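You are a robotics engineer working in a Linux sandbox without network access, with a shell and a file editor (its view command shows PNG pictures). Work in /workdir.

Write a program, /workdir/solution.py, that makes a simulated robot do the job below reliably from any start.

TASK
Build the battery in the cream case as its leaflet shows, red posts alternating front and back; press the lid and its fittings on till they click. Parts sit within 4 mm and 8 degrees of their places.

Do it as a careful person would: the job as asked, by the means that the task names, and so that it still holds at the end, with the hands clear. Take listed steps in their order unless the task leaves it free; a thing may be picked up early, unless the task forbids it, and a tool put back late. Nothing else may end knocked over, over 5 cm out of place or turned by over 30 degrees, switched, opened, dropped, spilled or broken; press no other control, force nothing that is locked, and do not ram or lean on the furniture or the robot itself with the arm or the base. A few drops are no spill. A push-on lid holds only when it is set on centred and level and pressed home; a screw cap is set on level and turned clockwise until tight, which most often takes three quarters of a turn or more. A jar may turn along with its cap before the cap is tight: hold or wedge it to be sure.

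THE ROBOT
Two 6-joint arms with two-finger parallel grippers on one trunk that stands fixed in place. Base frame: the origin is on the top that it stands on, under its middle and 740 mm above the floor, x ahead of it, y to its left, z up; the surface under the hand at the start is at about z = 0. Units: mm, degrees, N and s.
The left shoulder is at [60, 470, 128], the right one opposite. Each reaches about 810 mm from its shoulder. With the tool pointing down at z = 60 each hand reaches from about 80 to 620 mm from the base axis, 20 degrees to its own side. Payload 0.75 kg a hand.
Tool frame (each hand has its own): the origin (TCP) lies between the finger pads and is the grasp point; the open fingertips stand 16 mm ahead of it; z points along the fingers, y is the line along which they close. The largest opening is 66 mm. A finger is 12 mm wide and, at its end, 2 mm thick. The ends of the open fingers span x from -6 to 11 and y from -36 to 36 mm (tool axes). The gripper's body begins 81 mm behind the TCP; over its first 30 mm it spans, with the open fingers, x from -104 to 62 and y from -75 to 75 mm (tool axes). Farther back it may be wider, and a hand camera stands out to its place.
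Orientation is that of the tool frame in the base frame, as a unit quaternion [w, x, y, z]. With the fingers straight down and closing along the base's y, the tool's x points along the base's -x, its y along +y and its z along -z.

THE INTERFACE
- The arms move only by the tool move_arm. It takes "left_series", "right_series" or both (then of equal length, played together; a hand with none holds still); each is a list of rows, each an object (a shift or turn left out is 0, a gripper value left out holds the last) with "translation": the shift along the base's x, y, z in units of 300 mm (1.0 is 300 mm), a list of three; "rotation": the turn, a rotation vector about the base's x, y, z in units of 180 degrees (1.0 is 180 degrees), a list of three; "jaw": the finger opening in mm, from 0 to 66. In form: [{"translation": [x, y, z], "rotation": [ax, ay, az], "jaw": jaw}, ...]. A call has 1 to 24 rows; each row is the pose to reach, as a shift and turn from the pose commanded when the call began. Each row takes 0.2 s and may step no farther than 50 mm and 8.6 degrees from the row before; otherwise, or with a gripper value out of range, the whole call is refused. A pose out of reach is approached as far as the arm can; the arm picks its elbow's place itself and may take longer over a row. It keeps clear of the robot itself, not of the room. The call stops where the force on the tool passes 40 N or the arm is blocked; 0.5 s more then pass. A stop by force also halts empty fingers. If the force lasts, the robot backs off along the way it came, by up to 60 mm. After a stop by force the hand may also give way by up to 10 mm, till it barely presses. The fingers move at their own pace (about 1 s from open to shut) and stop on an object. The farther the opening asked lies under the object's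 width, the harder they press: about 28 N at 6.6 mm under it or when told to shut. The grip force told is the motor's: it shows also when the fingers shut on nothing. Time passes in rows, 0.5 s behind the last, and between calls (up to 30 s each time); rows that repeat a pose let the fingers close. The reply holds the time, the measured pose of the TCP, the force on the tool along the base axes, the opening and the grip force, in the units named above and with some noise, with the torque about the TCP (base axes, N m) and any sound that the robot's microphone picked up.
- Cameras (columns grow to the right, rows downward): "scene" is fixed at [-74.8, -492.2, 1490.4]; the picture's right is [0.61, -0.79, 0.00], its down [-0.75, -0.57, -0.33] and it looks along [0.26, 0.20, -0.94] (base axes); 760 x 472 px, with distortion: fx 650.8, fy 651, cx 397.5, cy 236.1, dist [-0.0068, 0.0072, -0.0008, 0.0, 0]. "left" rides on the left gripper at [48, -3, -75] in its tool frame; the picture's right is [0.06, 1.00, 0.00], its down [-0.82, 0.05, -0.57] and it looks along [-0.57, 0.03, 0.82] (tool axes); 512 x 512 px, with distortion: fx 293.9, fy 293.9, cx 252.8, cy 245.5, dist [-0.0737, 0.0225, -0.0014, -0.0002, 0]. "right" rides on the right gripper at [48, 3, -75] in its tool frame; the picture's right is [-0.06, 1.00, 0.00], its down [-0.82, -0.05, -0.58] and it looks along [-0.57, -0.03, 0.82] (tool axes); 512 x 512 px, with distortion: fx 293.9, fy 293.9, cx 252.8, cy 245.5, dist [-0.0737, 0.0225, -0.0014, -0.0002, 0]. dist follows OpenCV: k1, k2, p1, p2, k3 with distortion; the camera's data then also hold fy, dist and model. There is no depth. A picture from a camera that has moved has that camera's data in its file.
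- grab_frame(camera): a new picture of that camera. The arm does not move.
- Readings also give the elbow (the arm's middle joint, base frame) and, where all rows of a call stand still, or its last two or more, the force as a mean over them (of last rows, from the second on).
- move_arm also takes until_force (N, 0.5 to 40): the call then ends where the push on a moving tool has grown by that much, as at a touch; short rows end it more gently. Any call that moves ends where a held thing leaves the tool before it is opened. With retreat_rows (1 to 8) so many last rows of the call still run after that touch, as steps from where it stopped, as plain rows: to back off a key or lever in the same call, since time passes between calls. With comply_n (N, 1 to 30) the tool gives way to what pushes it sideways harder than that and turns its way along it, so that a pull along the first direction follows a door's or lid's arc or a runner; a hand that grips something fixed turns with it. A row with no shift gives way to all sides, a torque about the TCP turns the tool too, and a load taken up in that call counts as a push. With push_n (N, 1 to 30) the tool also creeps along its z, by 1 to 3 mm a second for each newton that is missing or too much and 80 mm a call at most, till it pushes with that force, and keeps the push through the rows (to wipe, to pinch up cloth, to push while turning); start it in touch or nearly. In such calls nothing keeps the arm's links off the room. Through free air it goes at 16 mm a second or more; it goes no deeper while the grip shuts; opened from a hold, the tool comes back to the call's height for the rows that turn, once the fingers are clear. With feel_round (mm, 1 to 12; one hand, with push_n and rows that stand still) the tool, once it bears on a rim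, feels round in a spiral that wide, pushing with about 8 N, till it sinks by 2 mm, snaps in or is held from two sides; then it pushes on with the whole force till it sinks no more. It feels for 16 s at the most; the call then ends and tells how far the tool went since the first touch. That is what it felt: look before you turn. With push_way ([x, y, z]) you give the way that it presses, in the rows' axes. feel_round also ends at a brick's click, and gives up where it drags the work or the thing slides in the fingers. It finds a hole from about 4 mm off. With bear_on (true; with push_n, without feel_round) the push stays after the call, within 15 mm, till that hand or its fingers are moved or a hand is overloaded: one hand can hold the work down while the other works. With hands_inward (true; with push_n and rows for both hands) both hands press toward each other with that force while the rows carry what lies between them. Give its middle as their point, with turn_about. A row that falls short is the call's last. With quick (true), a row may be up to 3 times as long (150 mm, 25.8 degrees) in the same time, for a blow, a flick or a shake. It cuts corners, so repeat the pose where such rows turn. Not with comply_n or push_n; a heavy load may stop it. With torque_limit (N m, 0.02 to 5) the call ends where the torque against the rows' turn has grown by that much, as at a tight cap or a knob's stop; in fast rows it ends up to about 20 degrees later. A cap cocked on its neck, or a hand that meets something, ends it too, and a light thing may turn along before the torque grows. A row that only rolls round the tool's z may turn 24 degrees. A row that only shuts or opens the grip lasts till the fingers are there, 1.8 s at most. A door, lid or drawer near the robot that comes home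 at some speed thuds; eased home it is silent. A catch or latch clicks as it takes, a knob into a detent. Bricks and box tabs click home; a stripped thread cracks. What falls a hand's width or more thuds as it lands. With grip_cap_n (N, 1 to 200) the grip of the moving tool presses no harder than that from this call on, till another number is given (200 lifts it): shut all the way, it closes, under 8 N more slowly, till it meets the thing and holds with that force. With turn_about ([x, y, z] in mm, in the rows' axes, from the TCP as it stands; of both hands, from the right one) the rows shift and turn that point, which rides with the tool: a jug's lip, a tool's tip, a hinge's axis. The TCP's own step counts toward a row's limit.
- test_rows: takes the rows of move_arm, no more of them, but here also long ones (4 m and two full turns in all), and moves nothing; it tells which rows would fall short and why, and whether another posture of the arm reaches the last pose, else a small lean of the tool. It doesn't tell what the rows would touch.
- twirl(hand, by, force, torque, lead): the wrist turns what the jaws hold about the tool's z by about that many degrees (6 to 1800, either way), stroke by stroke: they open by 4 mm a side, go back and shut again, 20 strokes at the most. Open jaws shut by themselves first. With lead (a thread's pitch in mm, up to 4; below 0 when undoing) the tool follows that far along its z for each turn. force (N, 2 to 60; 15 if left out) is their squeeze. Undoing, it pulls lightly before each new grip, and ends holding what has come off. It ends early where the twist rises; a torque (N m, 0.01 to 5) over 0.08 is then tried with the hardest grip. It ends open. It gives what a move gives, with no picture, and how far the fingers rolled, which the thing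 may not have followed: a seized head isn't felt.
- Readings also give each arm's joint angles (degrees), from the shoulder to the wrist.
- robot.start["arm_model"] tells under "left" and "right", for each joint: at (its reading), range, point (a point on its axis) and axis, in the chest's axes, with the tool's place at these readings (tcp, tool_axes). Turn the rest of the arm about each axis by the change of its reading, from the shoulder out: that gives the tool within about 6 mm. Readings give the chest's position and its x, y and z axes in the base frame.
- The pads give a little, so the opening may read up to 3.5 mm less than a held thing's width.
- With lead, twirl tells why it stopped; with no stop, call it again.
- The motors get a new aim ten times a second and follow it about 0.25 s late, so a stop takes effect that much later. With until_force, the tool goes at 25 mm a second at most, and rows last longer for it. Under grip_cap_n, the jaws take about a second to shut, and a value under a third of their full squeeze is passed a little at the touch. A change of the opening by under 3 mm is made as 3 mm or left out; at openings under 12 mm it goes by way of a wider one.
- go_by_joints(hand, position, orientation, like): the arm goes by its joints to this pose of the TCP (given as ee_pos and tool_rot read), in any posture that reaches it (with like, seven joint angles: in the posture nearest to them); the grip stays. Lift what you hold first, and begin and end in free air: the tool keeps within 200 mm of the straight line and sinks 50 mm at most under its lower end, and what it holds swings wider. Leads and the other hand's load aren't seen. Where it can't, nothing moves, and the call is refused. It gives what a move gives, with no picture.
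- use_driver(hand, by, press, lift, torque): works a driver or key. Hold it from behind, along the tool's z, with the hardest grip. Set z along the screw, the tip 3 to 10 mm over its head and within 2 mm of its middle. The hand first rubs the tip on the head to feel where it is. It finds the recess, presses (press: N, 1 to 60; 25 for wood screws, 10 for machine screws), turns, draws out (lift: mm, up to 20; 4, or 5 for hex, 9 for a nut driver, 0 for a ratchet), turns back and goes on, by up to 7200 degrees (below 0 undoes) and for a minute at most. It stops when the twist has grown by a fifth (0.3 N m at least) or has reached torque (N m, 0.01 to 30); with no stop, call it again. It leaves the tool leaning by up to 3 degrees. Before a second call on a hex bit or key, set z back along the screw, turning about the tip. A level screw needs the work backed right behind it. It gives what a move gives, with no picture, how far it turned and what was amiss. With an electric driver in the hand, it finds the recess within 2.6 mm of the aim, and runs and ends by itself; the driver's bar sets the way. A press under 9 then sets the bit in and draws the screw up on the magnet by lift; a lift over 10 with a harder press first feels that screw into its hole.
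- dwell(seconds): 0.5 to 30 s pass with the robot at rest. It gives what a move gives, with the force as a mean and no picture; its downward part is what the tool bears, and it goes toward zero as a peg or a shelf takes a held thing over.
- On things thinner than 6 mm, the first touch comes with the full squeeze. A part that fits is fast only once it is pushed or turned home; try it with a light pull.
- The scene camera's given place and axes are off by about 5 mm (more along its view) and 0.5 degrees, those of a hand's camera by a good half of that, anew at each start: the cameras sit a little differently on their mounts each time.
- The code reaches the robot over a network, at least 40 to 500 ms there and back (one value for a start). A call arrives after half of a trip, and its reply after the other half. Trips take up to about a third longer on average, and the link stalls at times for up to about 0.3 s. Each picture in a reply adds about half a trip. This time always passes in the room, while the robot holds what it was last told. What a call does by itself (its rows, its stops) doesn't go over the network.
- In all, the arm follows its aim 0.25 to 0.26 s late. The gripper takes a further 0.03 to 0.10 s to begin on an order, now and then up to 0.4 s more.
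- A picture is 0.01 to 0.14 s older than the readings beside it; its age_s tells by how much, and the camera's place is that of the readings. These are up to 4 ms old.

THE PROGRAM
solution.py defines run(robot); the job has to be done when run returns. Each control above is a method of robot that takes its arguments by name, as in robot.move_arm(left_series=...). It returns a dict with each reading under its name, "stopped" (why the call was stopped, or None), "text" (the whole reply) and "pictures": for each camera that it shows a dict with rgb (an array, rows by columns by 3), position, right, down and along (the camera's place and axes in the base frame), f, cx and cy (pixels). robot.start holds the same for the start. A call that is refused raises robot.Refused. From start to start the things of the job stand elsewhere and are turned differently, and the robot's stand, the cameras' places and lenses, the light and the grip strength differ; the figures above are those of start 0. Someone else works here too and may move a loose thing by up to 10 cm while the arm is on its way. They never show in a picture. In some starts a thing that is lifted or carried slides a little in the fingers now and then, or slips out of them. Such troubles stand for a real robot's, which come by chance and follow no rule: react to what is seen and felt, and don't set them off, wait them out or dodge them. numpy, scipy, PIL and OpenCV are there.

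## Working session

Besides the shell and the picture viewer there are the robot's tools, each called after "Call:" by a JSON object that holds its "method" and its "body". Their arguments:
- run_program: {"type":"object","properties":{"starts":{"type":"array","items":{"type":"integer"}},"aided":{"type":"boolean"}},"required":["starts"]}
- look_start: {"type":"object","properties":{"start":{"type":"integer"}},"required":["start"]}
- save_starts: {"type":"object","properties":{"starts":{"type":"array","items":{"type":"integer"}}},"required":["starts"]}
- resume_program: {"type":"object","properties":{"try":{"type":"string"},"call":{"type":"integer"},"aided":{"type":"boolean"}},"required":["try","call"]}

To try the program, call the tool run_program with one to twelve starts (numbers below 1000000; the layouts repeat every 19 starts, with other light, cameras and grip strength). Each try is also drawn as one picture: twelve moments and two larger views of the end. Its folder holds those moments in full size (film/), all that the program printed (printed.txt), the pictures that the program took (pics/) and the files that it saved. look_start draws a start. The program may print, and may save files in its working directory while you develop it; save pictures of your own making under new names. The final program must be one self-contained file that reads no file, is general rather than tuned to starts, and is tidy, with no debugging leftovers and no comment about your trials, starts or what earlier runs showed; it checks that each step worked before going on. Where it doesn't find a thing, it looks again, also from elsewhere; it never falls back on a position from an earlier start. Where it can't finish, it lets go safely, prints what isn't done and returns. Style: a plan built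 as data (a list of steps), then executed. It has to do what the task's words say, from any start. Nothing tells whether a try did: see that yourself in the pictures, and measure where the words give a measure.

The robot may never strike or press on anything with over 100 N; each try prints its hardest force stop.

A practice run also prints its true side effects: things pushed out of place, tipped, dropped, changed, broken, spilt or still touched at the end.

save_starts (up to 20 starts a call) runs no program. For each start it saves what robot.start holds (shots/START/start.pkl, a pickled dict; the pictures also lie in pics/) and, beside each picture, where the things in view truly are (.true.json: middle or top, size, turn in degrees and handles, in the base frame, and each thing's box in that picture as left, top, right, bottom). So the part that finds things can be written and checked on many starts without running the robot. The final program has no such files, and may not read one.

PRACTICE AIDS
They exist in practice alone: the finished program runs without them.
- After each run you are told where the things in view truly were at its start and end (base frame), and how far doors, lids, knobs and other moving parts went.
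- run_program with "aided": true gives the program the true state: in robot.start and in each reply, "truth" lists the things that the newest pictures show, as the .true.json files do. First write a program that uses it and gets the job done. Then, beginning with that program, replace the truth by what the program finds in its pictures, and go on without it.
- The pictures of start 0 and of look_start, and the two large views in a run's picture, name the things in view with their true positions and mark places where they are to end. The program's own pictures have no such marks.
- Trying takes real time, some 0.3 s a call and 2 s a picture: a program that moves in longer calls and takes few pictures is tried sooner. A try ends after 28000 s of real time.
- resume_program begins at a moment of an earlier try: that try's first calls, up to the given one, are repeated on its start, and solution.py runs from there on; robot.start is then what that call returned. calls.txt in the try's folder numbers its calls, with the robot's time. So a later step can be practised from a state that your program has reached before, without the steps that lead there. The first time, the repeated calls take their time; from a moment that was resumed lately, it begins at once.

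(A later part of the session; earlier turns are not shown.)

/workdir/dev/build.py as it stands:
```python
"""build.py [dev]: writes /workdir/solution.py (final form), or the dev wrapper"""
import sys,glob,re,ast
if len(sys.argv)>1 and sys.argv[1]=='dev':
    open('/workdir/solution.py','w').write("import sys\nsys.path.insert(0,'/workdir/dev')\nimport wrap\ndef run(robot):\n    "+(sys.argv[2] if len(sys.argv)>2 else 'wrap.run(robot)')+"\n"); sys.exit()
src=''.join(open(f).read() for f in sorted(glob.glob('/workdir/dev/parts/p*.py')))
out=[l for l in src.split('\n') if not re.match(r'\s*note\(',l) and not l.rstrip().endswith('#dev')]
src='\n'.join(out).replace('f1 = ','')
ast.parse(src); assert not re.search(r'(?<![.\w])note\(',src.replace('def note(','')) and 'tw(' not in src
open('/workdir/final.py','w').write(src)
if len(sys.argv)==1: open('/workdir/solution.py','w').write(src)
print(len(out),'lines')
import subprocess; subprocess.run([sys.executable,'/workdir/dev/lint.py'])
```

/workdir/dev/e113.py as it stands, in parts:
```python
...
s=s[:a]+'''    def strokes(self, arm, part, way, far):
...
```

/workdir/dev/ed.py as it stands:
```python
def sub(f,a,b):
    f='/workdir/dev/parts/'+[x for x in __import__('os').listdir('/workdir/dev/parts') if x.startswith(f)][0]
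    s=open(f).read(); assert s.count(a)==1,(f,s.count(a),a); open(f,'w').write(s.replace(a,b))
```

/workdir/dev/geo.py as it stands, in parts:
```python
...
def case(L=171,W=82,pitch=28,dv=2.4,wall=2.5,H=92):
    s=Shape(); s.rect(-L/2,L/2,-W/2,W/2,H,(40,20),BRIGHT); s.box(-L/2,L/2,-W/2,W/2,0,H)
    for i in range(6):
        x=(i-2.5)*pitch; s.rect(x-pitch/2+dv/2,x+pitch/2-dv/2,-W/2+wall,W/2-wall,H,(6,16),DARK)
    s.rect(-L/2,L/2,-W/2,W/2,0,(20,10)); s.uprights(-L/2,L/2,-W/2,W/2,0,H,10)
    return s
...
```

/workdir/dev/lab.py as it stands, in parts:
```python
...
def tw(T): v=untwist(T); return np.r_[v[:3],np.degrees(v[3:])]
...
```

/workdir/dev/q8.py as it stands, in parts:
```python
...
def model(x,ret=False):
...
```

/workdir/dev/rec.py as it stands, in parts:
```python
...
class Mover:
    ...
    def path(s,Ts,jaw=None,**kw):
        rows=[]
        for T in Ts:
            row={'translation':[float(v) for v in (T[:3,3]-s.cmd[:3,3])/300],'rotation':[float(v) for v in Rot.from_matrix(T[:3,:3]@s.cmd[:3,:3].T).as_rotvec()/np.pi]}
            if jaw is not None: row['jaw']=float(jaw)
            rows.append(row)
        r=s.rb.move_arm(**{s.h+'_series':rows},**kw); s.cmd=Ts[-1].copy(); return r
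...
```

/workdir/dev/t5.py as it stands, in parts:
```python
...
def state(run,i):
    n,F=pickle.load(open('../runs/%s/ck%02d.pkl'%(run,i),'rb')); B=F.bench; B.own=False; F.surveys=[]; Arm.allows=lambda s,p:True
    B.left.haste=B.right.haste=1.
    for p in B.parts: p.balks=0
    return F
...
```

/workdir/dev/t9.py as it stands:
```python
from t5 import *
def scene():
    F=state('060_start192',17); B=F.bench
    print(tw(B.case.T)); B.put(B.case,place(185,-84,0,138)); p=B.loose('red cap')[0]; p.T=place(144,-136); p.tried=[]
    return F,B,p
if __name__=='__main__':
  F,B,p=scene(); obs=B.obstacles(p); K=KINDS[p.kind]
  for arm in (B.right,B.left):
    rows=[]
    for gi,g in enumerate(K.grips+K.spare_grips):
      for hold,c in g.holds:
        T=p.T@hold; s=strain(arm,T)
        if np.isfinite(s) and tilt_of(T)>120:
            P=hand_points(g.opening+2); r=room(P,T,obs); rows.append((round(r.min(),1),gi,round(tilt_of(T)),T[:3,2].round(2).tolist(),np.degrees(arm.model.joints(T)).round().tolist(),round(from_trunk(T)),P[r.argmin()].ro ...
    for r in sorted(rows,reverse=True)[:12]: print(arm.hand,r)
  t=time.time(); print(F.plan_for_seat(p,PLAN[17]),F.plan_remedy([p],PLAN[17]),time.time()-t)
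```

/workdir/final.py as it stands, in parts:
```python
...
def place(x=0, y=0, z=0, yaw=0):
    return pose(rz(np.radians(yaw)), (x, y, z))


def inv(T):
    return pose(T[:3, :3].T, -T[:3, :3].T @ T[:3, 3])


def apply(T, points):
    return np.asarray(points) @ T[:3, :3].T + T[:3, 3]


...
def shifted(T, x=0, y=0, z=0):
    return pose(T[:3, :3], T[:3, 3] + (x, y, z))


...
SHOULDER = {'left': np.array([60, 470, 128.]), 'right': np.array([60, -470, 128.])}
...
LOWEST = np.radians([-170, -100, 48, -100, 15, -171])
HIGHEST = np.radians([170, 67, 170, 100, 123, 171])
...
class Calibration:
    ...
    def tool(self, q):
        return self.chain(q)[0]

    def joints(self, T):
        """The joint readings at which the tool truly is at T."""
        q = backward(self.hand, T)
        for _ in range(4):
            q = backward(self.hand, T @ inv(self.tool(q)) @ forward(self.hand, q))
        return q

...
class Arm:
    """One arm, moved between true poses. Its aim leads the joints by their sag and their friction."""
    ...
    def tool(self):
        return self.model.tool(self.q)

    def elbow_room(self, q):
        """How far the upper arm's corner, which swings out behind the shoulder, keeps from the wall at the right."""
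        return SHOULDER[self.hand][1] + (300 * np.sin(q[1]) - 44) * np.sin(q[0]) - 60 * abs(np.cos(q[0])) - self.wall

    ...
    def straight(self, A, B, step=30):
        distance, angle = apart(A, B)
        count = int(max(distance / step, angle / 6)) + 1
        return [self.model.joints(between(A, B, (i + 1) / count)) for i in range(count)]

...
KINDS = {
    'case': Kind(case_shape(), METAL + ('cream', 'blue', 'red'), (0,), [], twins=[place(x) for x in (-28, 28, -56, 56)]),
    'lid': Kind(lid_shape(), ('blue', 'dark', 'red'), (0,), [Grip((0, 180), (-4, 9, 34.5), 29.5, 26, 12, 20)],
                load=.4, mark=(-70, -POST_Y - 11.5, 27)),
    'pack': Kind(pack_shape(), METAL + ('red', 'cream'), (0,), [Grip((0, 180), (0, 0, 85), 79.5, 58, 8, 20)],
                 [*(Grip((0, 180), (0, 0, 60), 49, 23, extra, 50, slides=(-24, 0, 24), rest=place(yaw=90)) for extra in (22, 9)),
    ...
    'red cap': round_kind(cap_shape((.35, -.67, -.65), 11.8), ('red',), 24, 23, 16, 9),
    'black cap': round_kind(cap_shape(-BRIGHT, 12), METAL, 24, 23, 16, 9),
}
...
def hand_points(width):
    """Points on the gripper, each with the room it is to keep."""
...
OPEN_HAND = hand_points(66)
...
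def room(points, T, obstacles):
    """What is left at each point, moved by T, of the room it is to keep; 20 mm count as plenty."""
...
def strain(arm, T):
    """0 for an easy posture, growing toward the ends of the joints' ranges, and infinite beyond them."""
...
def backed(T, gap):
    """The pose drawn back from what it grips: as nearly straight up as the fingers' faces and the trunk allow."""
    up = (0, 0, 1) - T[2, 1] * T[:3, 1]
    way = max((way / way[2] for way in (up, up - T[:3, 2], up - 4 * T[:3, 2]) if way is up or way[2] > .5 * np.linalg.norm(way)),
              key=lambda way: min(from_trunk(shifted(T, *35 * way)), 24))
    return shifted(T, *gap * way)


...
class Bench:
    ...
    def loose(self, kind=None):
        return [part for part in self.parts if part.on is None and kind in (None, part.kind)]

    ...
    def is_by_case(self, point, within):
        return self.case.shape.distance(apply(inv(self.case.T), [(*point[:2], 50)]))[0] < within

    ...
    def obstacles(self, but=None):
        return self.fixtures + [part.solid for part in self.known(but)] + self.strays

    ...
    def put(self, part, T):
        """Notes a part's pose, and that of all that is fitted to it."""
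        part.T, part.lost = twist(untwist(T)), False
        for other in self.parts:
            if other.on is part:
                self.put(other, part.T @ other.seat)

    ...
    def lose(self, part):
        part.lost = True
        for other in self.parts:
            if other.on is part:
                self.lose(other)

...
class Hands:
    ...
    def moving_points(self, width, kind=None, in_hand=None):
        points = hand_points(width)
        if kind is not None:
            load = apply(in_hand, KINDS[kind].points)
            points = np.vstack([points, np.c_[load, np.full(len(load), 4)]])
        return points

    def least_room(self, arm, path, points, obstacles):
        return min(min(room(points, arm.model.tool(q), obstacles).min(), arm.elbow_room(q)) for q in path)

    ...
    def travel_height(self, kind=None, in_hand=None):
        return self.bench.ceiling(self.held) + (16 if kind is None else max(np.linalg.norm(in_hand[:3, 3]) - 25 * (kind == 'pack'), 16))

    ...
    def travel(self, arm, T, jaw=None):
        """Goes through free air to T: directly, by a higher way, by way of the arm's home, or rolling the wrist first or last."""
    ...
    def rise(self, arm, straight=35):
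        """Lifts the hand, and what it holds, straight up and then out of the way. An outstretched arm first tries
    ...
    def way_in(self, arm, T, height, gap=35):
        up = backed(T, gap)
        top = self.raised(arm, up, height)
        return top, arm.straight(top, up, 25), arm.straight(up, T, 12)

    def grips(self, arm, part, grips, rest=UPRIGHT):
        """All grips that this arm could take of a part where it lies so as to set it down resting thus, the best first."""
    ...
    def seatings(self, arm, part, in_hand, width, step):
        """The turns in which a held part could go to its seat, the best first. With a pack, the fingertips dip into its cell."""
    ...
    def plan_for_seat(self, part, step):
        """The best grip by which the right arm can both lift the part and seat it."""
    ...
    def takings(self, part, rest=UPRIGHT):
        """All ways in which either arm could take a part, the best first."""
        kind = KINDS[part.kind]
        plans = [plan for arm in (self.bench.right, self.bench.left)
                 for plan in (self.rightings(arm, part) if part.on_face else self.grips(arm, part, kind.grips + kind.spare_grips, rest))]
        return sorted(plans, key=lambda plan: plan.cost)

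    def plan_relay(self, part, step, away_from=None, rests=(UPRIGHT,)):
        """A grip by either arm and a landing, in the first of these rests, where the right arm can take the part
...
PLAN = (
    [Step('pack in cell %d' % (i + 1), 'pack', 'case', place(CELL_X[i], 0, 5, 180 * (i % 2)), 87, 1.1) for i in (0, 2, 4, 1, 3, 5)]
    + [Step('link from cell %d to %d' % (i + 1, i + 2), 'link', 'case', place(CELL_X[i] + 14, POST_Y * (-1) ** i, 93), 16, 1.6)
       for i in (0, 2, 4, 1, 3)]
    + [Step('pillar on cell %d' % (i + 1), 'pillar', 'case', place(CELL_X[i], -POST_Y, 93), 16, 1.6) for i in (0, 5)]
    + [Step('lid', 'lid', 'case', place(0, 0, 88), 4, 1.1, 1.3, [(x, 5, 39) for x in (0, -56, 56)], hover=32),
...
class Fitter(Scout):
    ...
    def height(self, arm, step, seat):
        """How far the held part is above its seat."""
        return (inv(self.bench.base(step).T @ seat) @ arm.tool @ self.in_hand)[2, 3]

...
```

View /tmp/a.png

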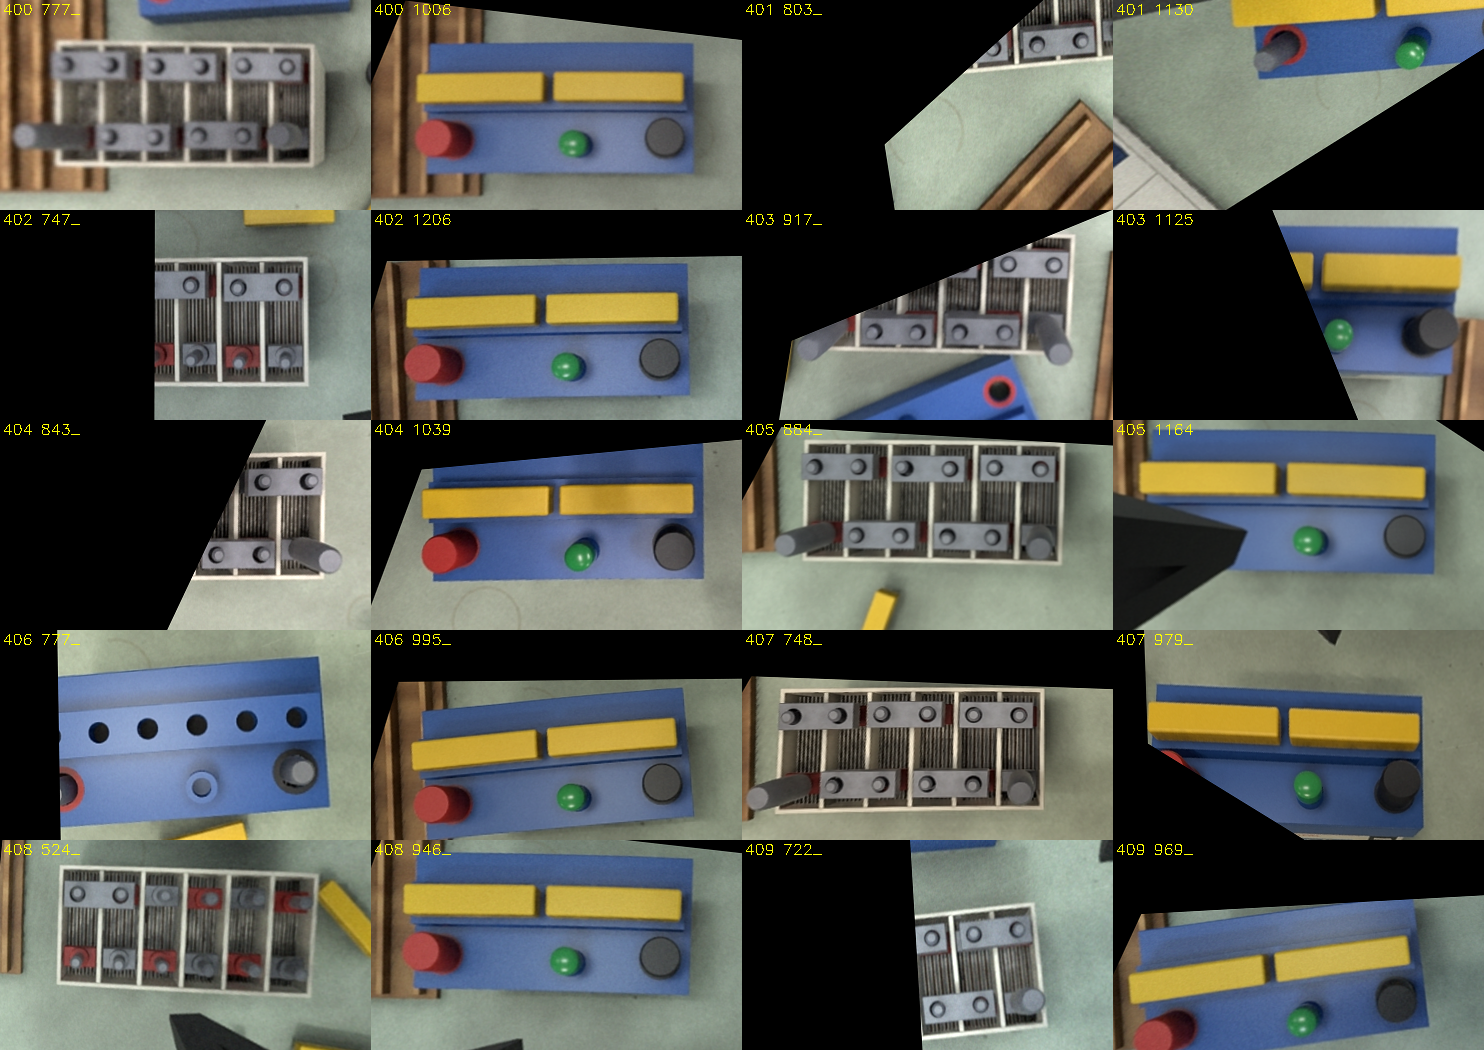

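```bash
cd /workdir/dev; cat > t10.py <<'E'
from t9 import *
F,B,p=scene(); obs=B.obstacles(p); K=KINDS[p.kind]; arm=B.right; print(arm.wall, np.degrees(LOWEST),np.degrees(HIGHEST))
for plan in F.grips(arm,p,K.grips):
    T=p.T@plan.hold; h=F.travel_height(p.kind,inv(plan.hold)); top,upper,lower=F.way_in(arm,T,h); P=F.moving_points(plan.grip.opening,p.kind,inv(plan.hold))
    print(round(plan.cost,1),T[:3,2],T[:3,0],'h',h,top[:3,3],'strain',strain(arm,top),np.degrees(arm.model.joints(top)).round(),'seat',len(F.seatings(arm,p,inv(plan.hold),24,PLAN[17])))
    print('   ',[(round(room(P,arm.model.tool(q),obs).min()),round(arm.elbow_room(q))) for q in upper+lower])
    print('   plumb',[(z,round(room(P,shifted(T,z=z),obs).min()),round(arm.elbow_room(arm.model.joints(shifted(T,z=z))))) for z in range(0,180,25)])
E
python3 t10.py | cut -c1-250
```

```text
[277.06 -74.93   0.1   -0.2   -0.01 136.61]
-584.0 [-170. -100.   48. -100.   15. -171.] [170.  67. 170. 100. 123. 171.]
2.6 [ 0.43  0.25 -0.87] [-0.75 -0.43 -0.5 ] h 192.2793334902371 [ 144.72 -123.07  192.28] strain 0.0 [ 91. -10. 114. -30.  65.  69.] seat 3
    [(20, 19), (3, 24), (-1, 31), (1, 40), (4, 50), (6, 63), (7, 72), (8, 81), (-4, 91)]
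   plumb [(0, -4, 91), (25, 7, 71), (50, 6, 53), (75, 6, 37), (100, 6, 24), (125, 10, 13), (150, 20, 5), (175, 20, -1)]
3.2 [ 0.43  0.25 -0.87] [0.75 0.43 0.5 ] h 190.64687184963444 [ 140.52 -125.37  190.65] strain 0.0 [  91.  -11.  115.  -30.   65. -110.] seat 3
    [(20, 17), (4, 22), (-1, 29), (1, 38), (4, 49), (8, 62), (9, 72), (8, 81), (-4, 91)]
   plumb [(0, -4, 91), (25, 9, 70), (50, 7, 52), (75, 6, 36), (100, 6, 22), (125, 10, 11), (150, 20, 3), (175, 20, -3)]
4.0 [ 0.56  0.32 -0.77] [0.66 0.38 0.64] h 190.1162524413414 [ 142.43 -111.55  190.12] strain 0.0 [ 96.  -9. 117. -43.  62. -98.] seat 3
    [(12, 18), (4, 23), (-7, 30), (-3, 39), (5, 50), (9, 63), (9, 74), (8, 84), (-4, 96)]
   plumb [(0, -4, 96), (25, 9, 72), (50, 9, 51), (75, 6, 32), (100, 6, 16), (125, 10, 3), (150, 20, -7), (175, 20, -16)]
4.3 [ 0.56  0.32 -0.77] [-0.66 -0.38 -0.64] h 192.23783830723397 [ 146.27 -109.55  192.24] strain 0.0 [ 95.  -9. 117. -43.  62.  81.] seat 3
    [(11, 20), (3, 24), (-7, 30), (-3, 39), (5, 49), (9, 62), (9, 72), (8, 83), (-4, 94)]
   plumb [(0, -4, 94), (25, 9, 71), (50, 9, 50), (75, 6, 32), (100, 6, 16), (125, 10, 4), (150, 20, -7), (175, 20, -14)]
4.9 [ 0.25  0.43 -0.87] [-0.43 -0.75 -0.5 ] h 192.2793334902371 [156.84 -80.61 192.28] strain 0.0 [ 81.  -9. 112. -15.  50.  26.] seat 3
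    [(0, 14), (-7, 12), (-16, 12), (-12, 14), (0, 18), (9, 26), (9, 35), (8, 46), (-4, 57)]
   plumb [(0, -4, 57), (25, 9, 34), (50, 9, 14), (75, 6, -3), (100, 6, -16), (125, 10, -27), (150, 20, -35), (175, 20, -40)]
5.7 [ 0.25  0.43 -0.87] [0.43 0.75 0.5 ] h 190.64687184963444 [154.28 -84.61 190.65] strain 0.0 [  82.   -9.  113.  -15.   50. -153.] seat 3
    [(1, 11), (-7, 9), (-17, 9), (-12, 12), (1, 16), (9, 24), (9, 34), (8, 45), (-4, 56)]
   plumb [(0, -4, 56), (25, 9, 33), (50, 9, 12), (75, 6, -5), (100, 6, -19), (125, 10, -30), (150, 20, -38), (175, 20, -44)]
```

```bash
cd /workdir/dev; cat > e116.py <<'E'
from ed import sub
sub('p7','''    def raised(self, arm, T, height):
''','''    def is_easy(self, arm, T):
        """Whether a pose is well within reach and away from the walls."""
        if np.hypot(*(T[:3, 3] - SHOULDER[arm.hand])[:2]) <= 205:
            return False
        q = arm.model.joints(T)
        return q[2] > np.radians(57) and arm.elbow_room(q) > 8 and room(OPEN_HAND, T, self.bench.fixtures).min() > 6

    def raised(self, arm, T, height):
''')
sub('p7','''                if np.hypot(*(goal[:3, 3] - SHOULDER[arm.hand])[:2]) > 205:
                    q = arm.model.joints(goal)
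                    if q[2] > np.radians(57) and arm.elbow_room(q) > 8 and room(OPEN_HAND, goal, self.bench.fixtures).min() > 6:
                        return goal
        return up
''','''                if self.is_easy(arm, goal):
                    return goal
        return up

    def ascent(self, arm, T, height):
        """The poses by which the tool goes from T up to a height. Where that takes it toward the case, it first
        rises straight as far as it can."""
        top, plumb = self.raised(arm, T, height), []
        if T[2, 3] < 80 and not self.bench.case.lost and self.bench.is_by_case(top[:3, 3], 30) and abs(top - T)[:2, 3].max() > 1:
            plumb = [A for A in (shifted(T, z=z - T[2, 3]) for z in np.arange(95, height, 8)) if self.is_easy(arm, A)]
        return [T, *plumb[-1:], top]
''')
sub('p7','''arm.straight(arm.tool, up, 15), arm.straight(up, self.raised(arm, up, height))''','''arm.straight(arm.tool, up, 15), arm.through(self.ascent(arm, up, height))''')
sub('p7','''        up = backed(T, gap)
        top = self.raised(arm, up, height)
        return top, arm.straight(top, up, 25), arm.straight(up, T, 12)
''','''        """The pose from which the tool goes straight down toward T, and the joint angles of its way above and below a gap."""
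        poses = self.ascent(arm, backed(T, gap), height)
        return poses[1], arm.through(poses[::-1], 25), arm.straight(poses[0], T, 12)
''')
sub('p3','''    def follow(self, path''','''    def through(self, poses, step=30):
        return [q for A, B in zip(poses, poses[1:]) for q in self.straight(A, B, step)]

    def follow(self, path''')
E
python3 e116.py; cat > t11.py <<'E'
from t9 import *
F,B,p=scene(); arm=B.right; plan=F.plan_for_seat(p,PLAN[17]); print(plan and plan.cost)
top,u,l=F.way_in(arm,p.T@plan.first,F.travel_height()); print(top[:3,3])
def follow(s,path,jaw=None,free=True):
    print(len(path),F.least_room(s,path,hand_points(37),B.obstacles(p))); s.q=path[-1]; return True
Arm.follow=follow; arm.adrift=False; F.travel(arm,top,37); arm.q=l[-1]; F.held,F.plan,F.in_hand=p,plan,inv(plan.hold); F.check_held=lambda:0; F.rise(arm); print(arm.tool[:3,3])
E
python3 t11.py; cat > t12.py <<'E'
from t5 import *
rng=np.random.default_rng(int(sys.argv[1])); C=[(275,-175,134),(303,-92,-88),(274,-79,137),(274,-94,-93),(241,-109,93),(211,-153,172),(262,-135,-92),(273,-110,-90),(295,-135,112),(289,-246,-90),(309,-229,-93)]
t0=time.time(); n=0
while time.time()-t0<110:
    F=state('060_start192',17); B=F.bench; x,y,a=C[rng.integers(len(C))]; d,w=rng.uniform(40,100),rng.uniform(0,6.28)
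    B.put(B.case,place(x+d*np.cos(w),y+d*np.sin(w),0,a)); p=B.loose('red cap')[0]; p.tried=[]; B.lose(B.loose('black cap')[0]); gap=rng.uniform(8,20)
    loc=(rng.uniform(-85,85),rng.choice((-1,1))*(53+gap)) if rng.random()<.67 else (rng.choice((-1,1))*(97+gap),rng.uniform(-40,40))
    p.T=place(*apply(B.case.T,(*loc,0))[:2]); F.patience=4; r='seat' if F.plan_for_seat(p,PLAN[17]) else 'relay' if F.plan_relay(p,PLAN[17]) else 'NONE'; n+=1
    if r!='seat': print(n,r,tw(B.case.T).round(),np.round(loc),p.T[:2,3].round(),len(F.takings(p)),flush=True)
print(n)
E
(python3 t12.py 1 > /tmp/t12.txt 2>&1 &); python3 t12.py 2; sleep 3; cat /tmp/t12.txt
```

```text
[277.06 -74.93   0.1   -0.2   -0.01 136.61]
3.2447421848073326
[ 137.11 -139.98  151.  ]
17 10.618954379511933
9 6.609316932370003
[ 140.52 -125.37  190.65]
1 NONE [ 312. -299.    0.    0.    0.  -90.] [ 39. -62.] [ 249. -338.] 3
8 relay [ 250. -240.    0.    0.    0.  134.] [-48.  65.] [ 237. -320.] 2
13 NONE [ 234. -296.    0.    0.    0.  -90.] [111. -22.] [ 212. -407.] 2
15 NONE [ 333. -171.    0.    0.    0.  134.] [-75. -71.] [ 436. -176.] 6
16 NONE [183. -92.   0.   0.   0. 172.] [-23.  62.] [ 197. -156.] 10
19 NONE [ 388. -195.    0.   -0.   -0.  -93.] [29. 63.] [ 450. -227.] 4
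25 NONE [ 157. -141.    0.    0.    0.  172.] [ 80. -71.] [ 88. -60.] 0
31 relay [345. -19.   0.   0.   0. 137.] [56. 63.] [261. -27.] 19
32 relay [ 251. -149.    0.    0.    0.   93.] [114. -18.] [263. -34.] 31
37 relay [322. -90.   0.   0.   0. 134.] [17. 63.] [ 265. -121.] 9
42 NONE [271. -61.   0.   0.   0. -90.] [-33.  63.] [334. -28.] 5
47 relay [ 272. -104.    0.    0.    0.  134.] [ 67. -66.] [273. -10.] 27
48 relay [ 350. -114.    0.    0.    0.  134.] [ 36. -66.] [373. -42.] 12
49 relay [366. -62.   0.   0.   0. -88.] [-109.  -32.] [331.  45.] 19
53 NONE [ 211. -240.    0.    0.    0.  -90.] [116. -30.] [ 182. -356.] 0
55 NONE [ 335. -190.    0.    0.    0.  112.] [ 59. -70.] [ 378. -109.] 6
57 relay [339. -27.   0.   0.   0. 137.] [ 48. -71.] [353.  58.] 30
67 relay [ 354. -135.    0.    0.    0.  112.] [109.  10.] [305. -38.] 25
70
2 NONE [ 213. -114.    0.   -0.   -0.  -93.] [105.   3.] [ 210. -219.] 6
3 relay [266. -52.   0.   0.   0. 112.] [-16. -66.] [334. -43.] 2
4 NONE [ 289. -302.    0.    0.    0.  -90.] [ 82. -64.] [ 225. -383.] 0
6 NONE [ 207. -142.    0.    0.    0.   93.] [71. 70.] [133. -75.] 0
10 relay [ 301. -130.    0.   -0.   -0.  -93.] [-115.   -2.] [305. -14.] 21
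14 NONE [ 259. -308.    0.   -0.   -0.  -93.] [108. -23.] [ 230. -414.] 2
16 NONE [ 235. -144.    0.    0.    0.  134.] [-13.  61.] [ 200. -196.] 5
17 NONE [205. -82.   0.  -0.  -0. -92.] [-12. -70.] [136. -68.] 0
21 relay [ 260. -168.    0.    0.    0.  137.] [-22.  65.] [ 232. -232.] 4
24 NONE [ 371. -196.    0.   -0.   -0.  -93.] [-62.  67.] [ 441. -138.] 6
30 relay [344. -87.   0.  -0.  -0. -93.] [-111.  -17.] [333.  25.] 20
32 relay [ 273. -154.    0.    0.    0.   93.] [112.  10.] [257. -43.] 32
33 NONE [325. -95.   0.   0.   0.  93.] [ -4. -66.] [392. -95.] 3
38 NONE [339. -79.   0.   0.   0. 112.] [-62. -70.] [ 426. -111.] 2
39 relay [ 293. -128.    0.    0.    0.  134.] [ 78. -67.] [288. -25.] 35
43 NONE [ 320. -108.    0.    0.    0.  134.] [-71. -66.] [ 417. -113.] 0
47 NONE [ 346. -194.    0.    0.    0.  -90.] [-69.  62.] [ 409. -125.] 2
54 relay [313. -50.   0.   0.   0. -88.] [-107.  -40.] [270.  55.] 25
60 relay [225. -30.   0.   0.   0. 137.] [-79. -68.] [329. -34.] 14
64 NONE [ 219. -105.    0.    0.    0.  134.] [116.  38.] [110. -48.] 0
69 NONE [334. -89.   0.   0.   0. 137.] [-78. -63.] [435. -96.] 0
70 relay [ 315. -138.    0.   -0.   -0.  -92.] [-114.  -36.] [282. -23.] 48
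71 NONE [184. -76.   0.   0.   0.  93.] [ 2. 69.] [114. -77.] 0
71
```

```bash
cd /workdir/dev; pkill -f t12.py; python3 build.py && cp ../solution.py solution_068.py && cp -r parts parts_v68
```

```text
unused local plan_tow step
2499 lines
```

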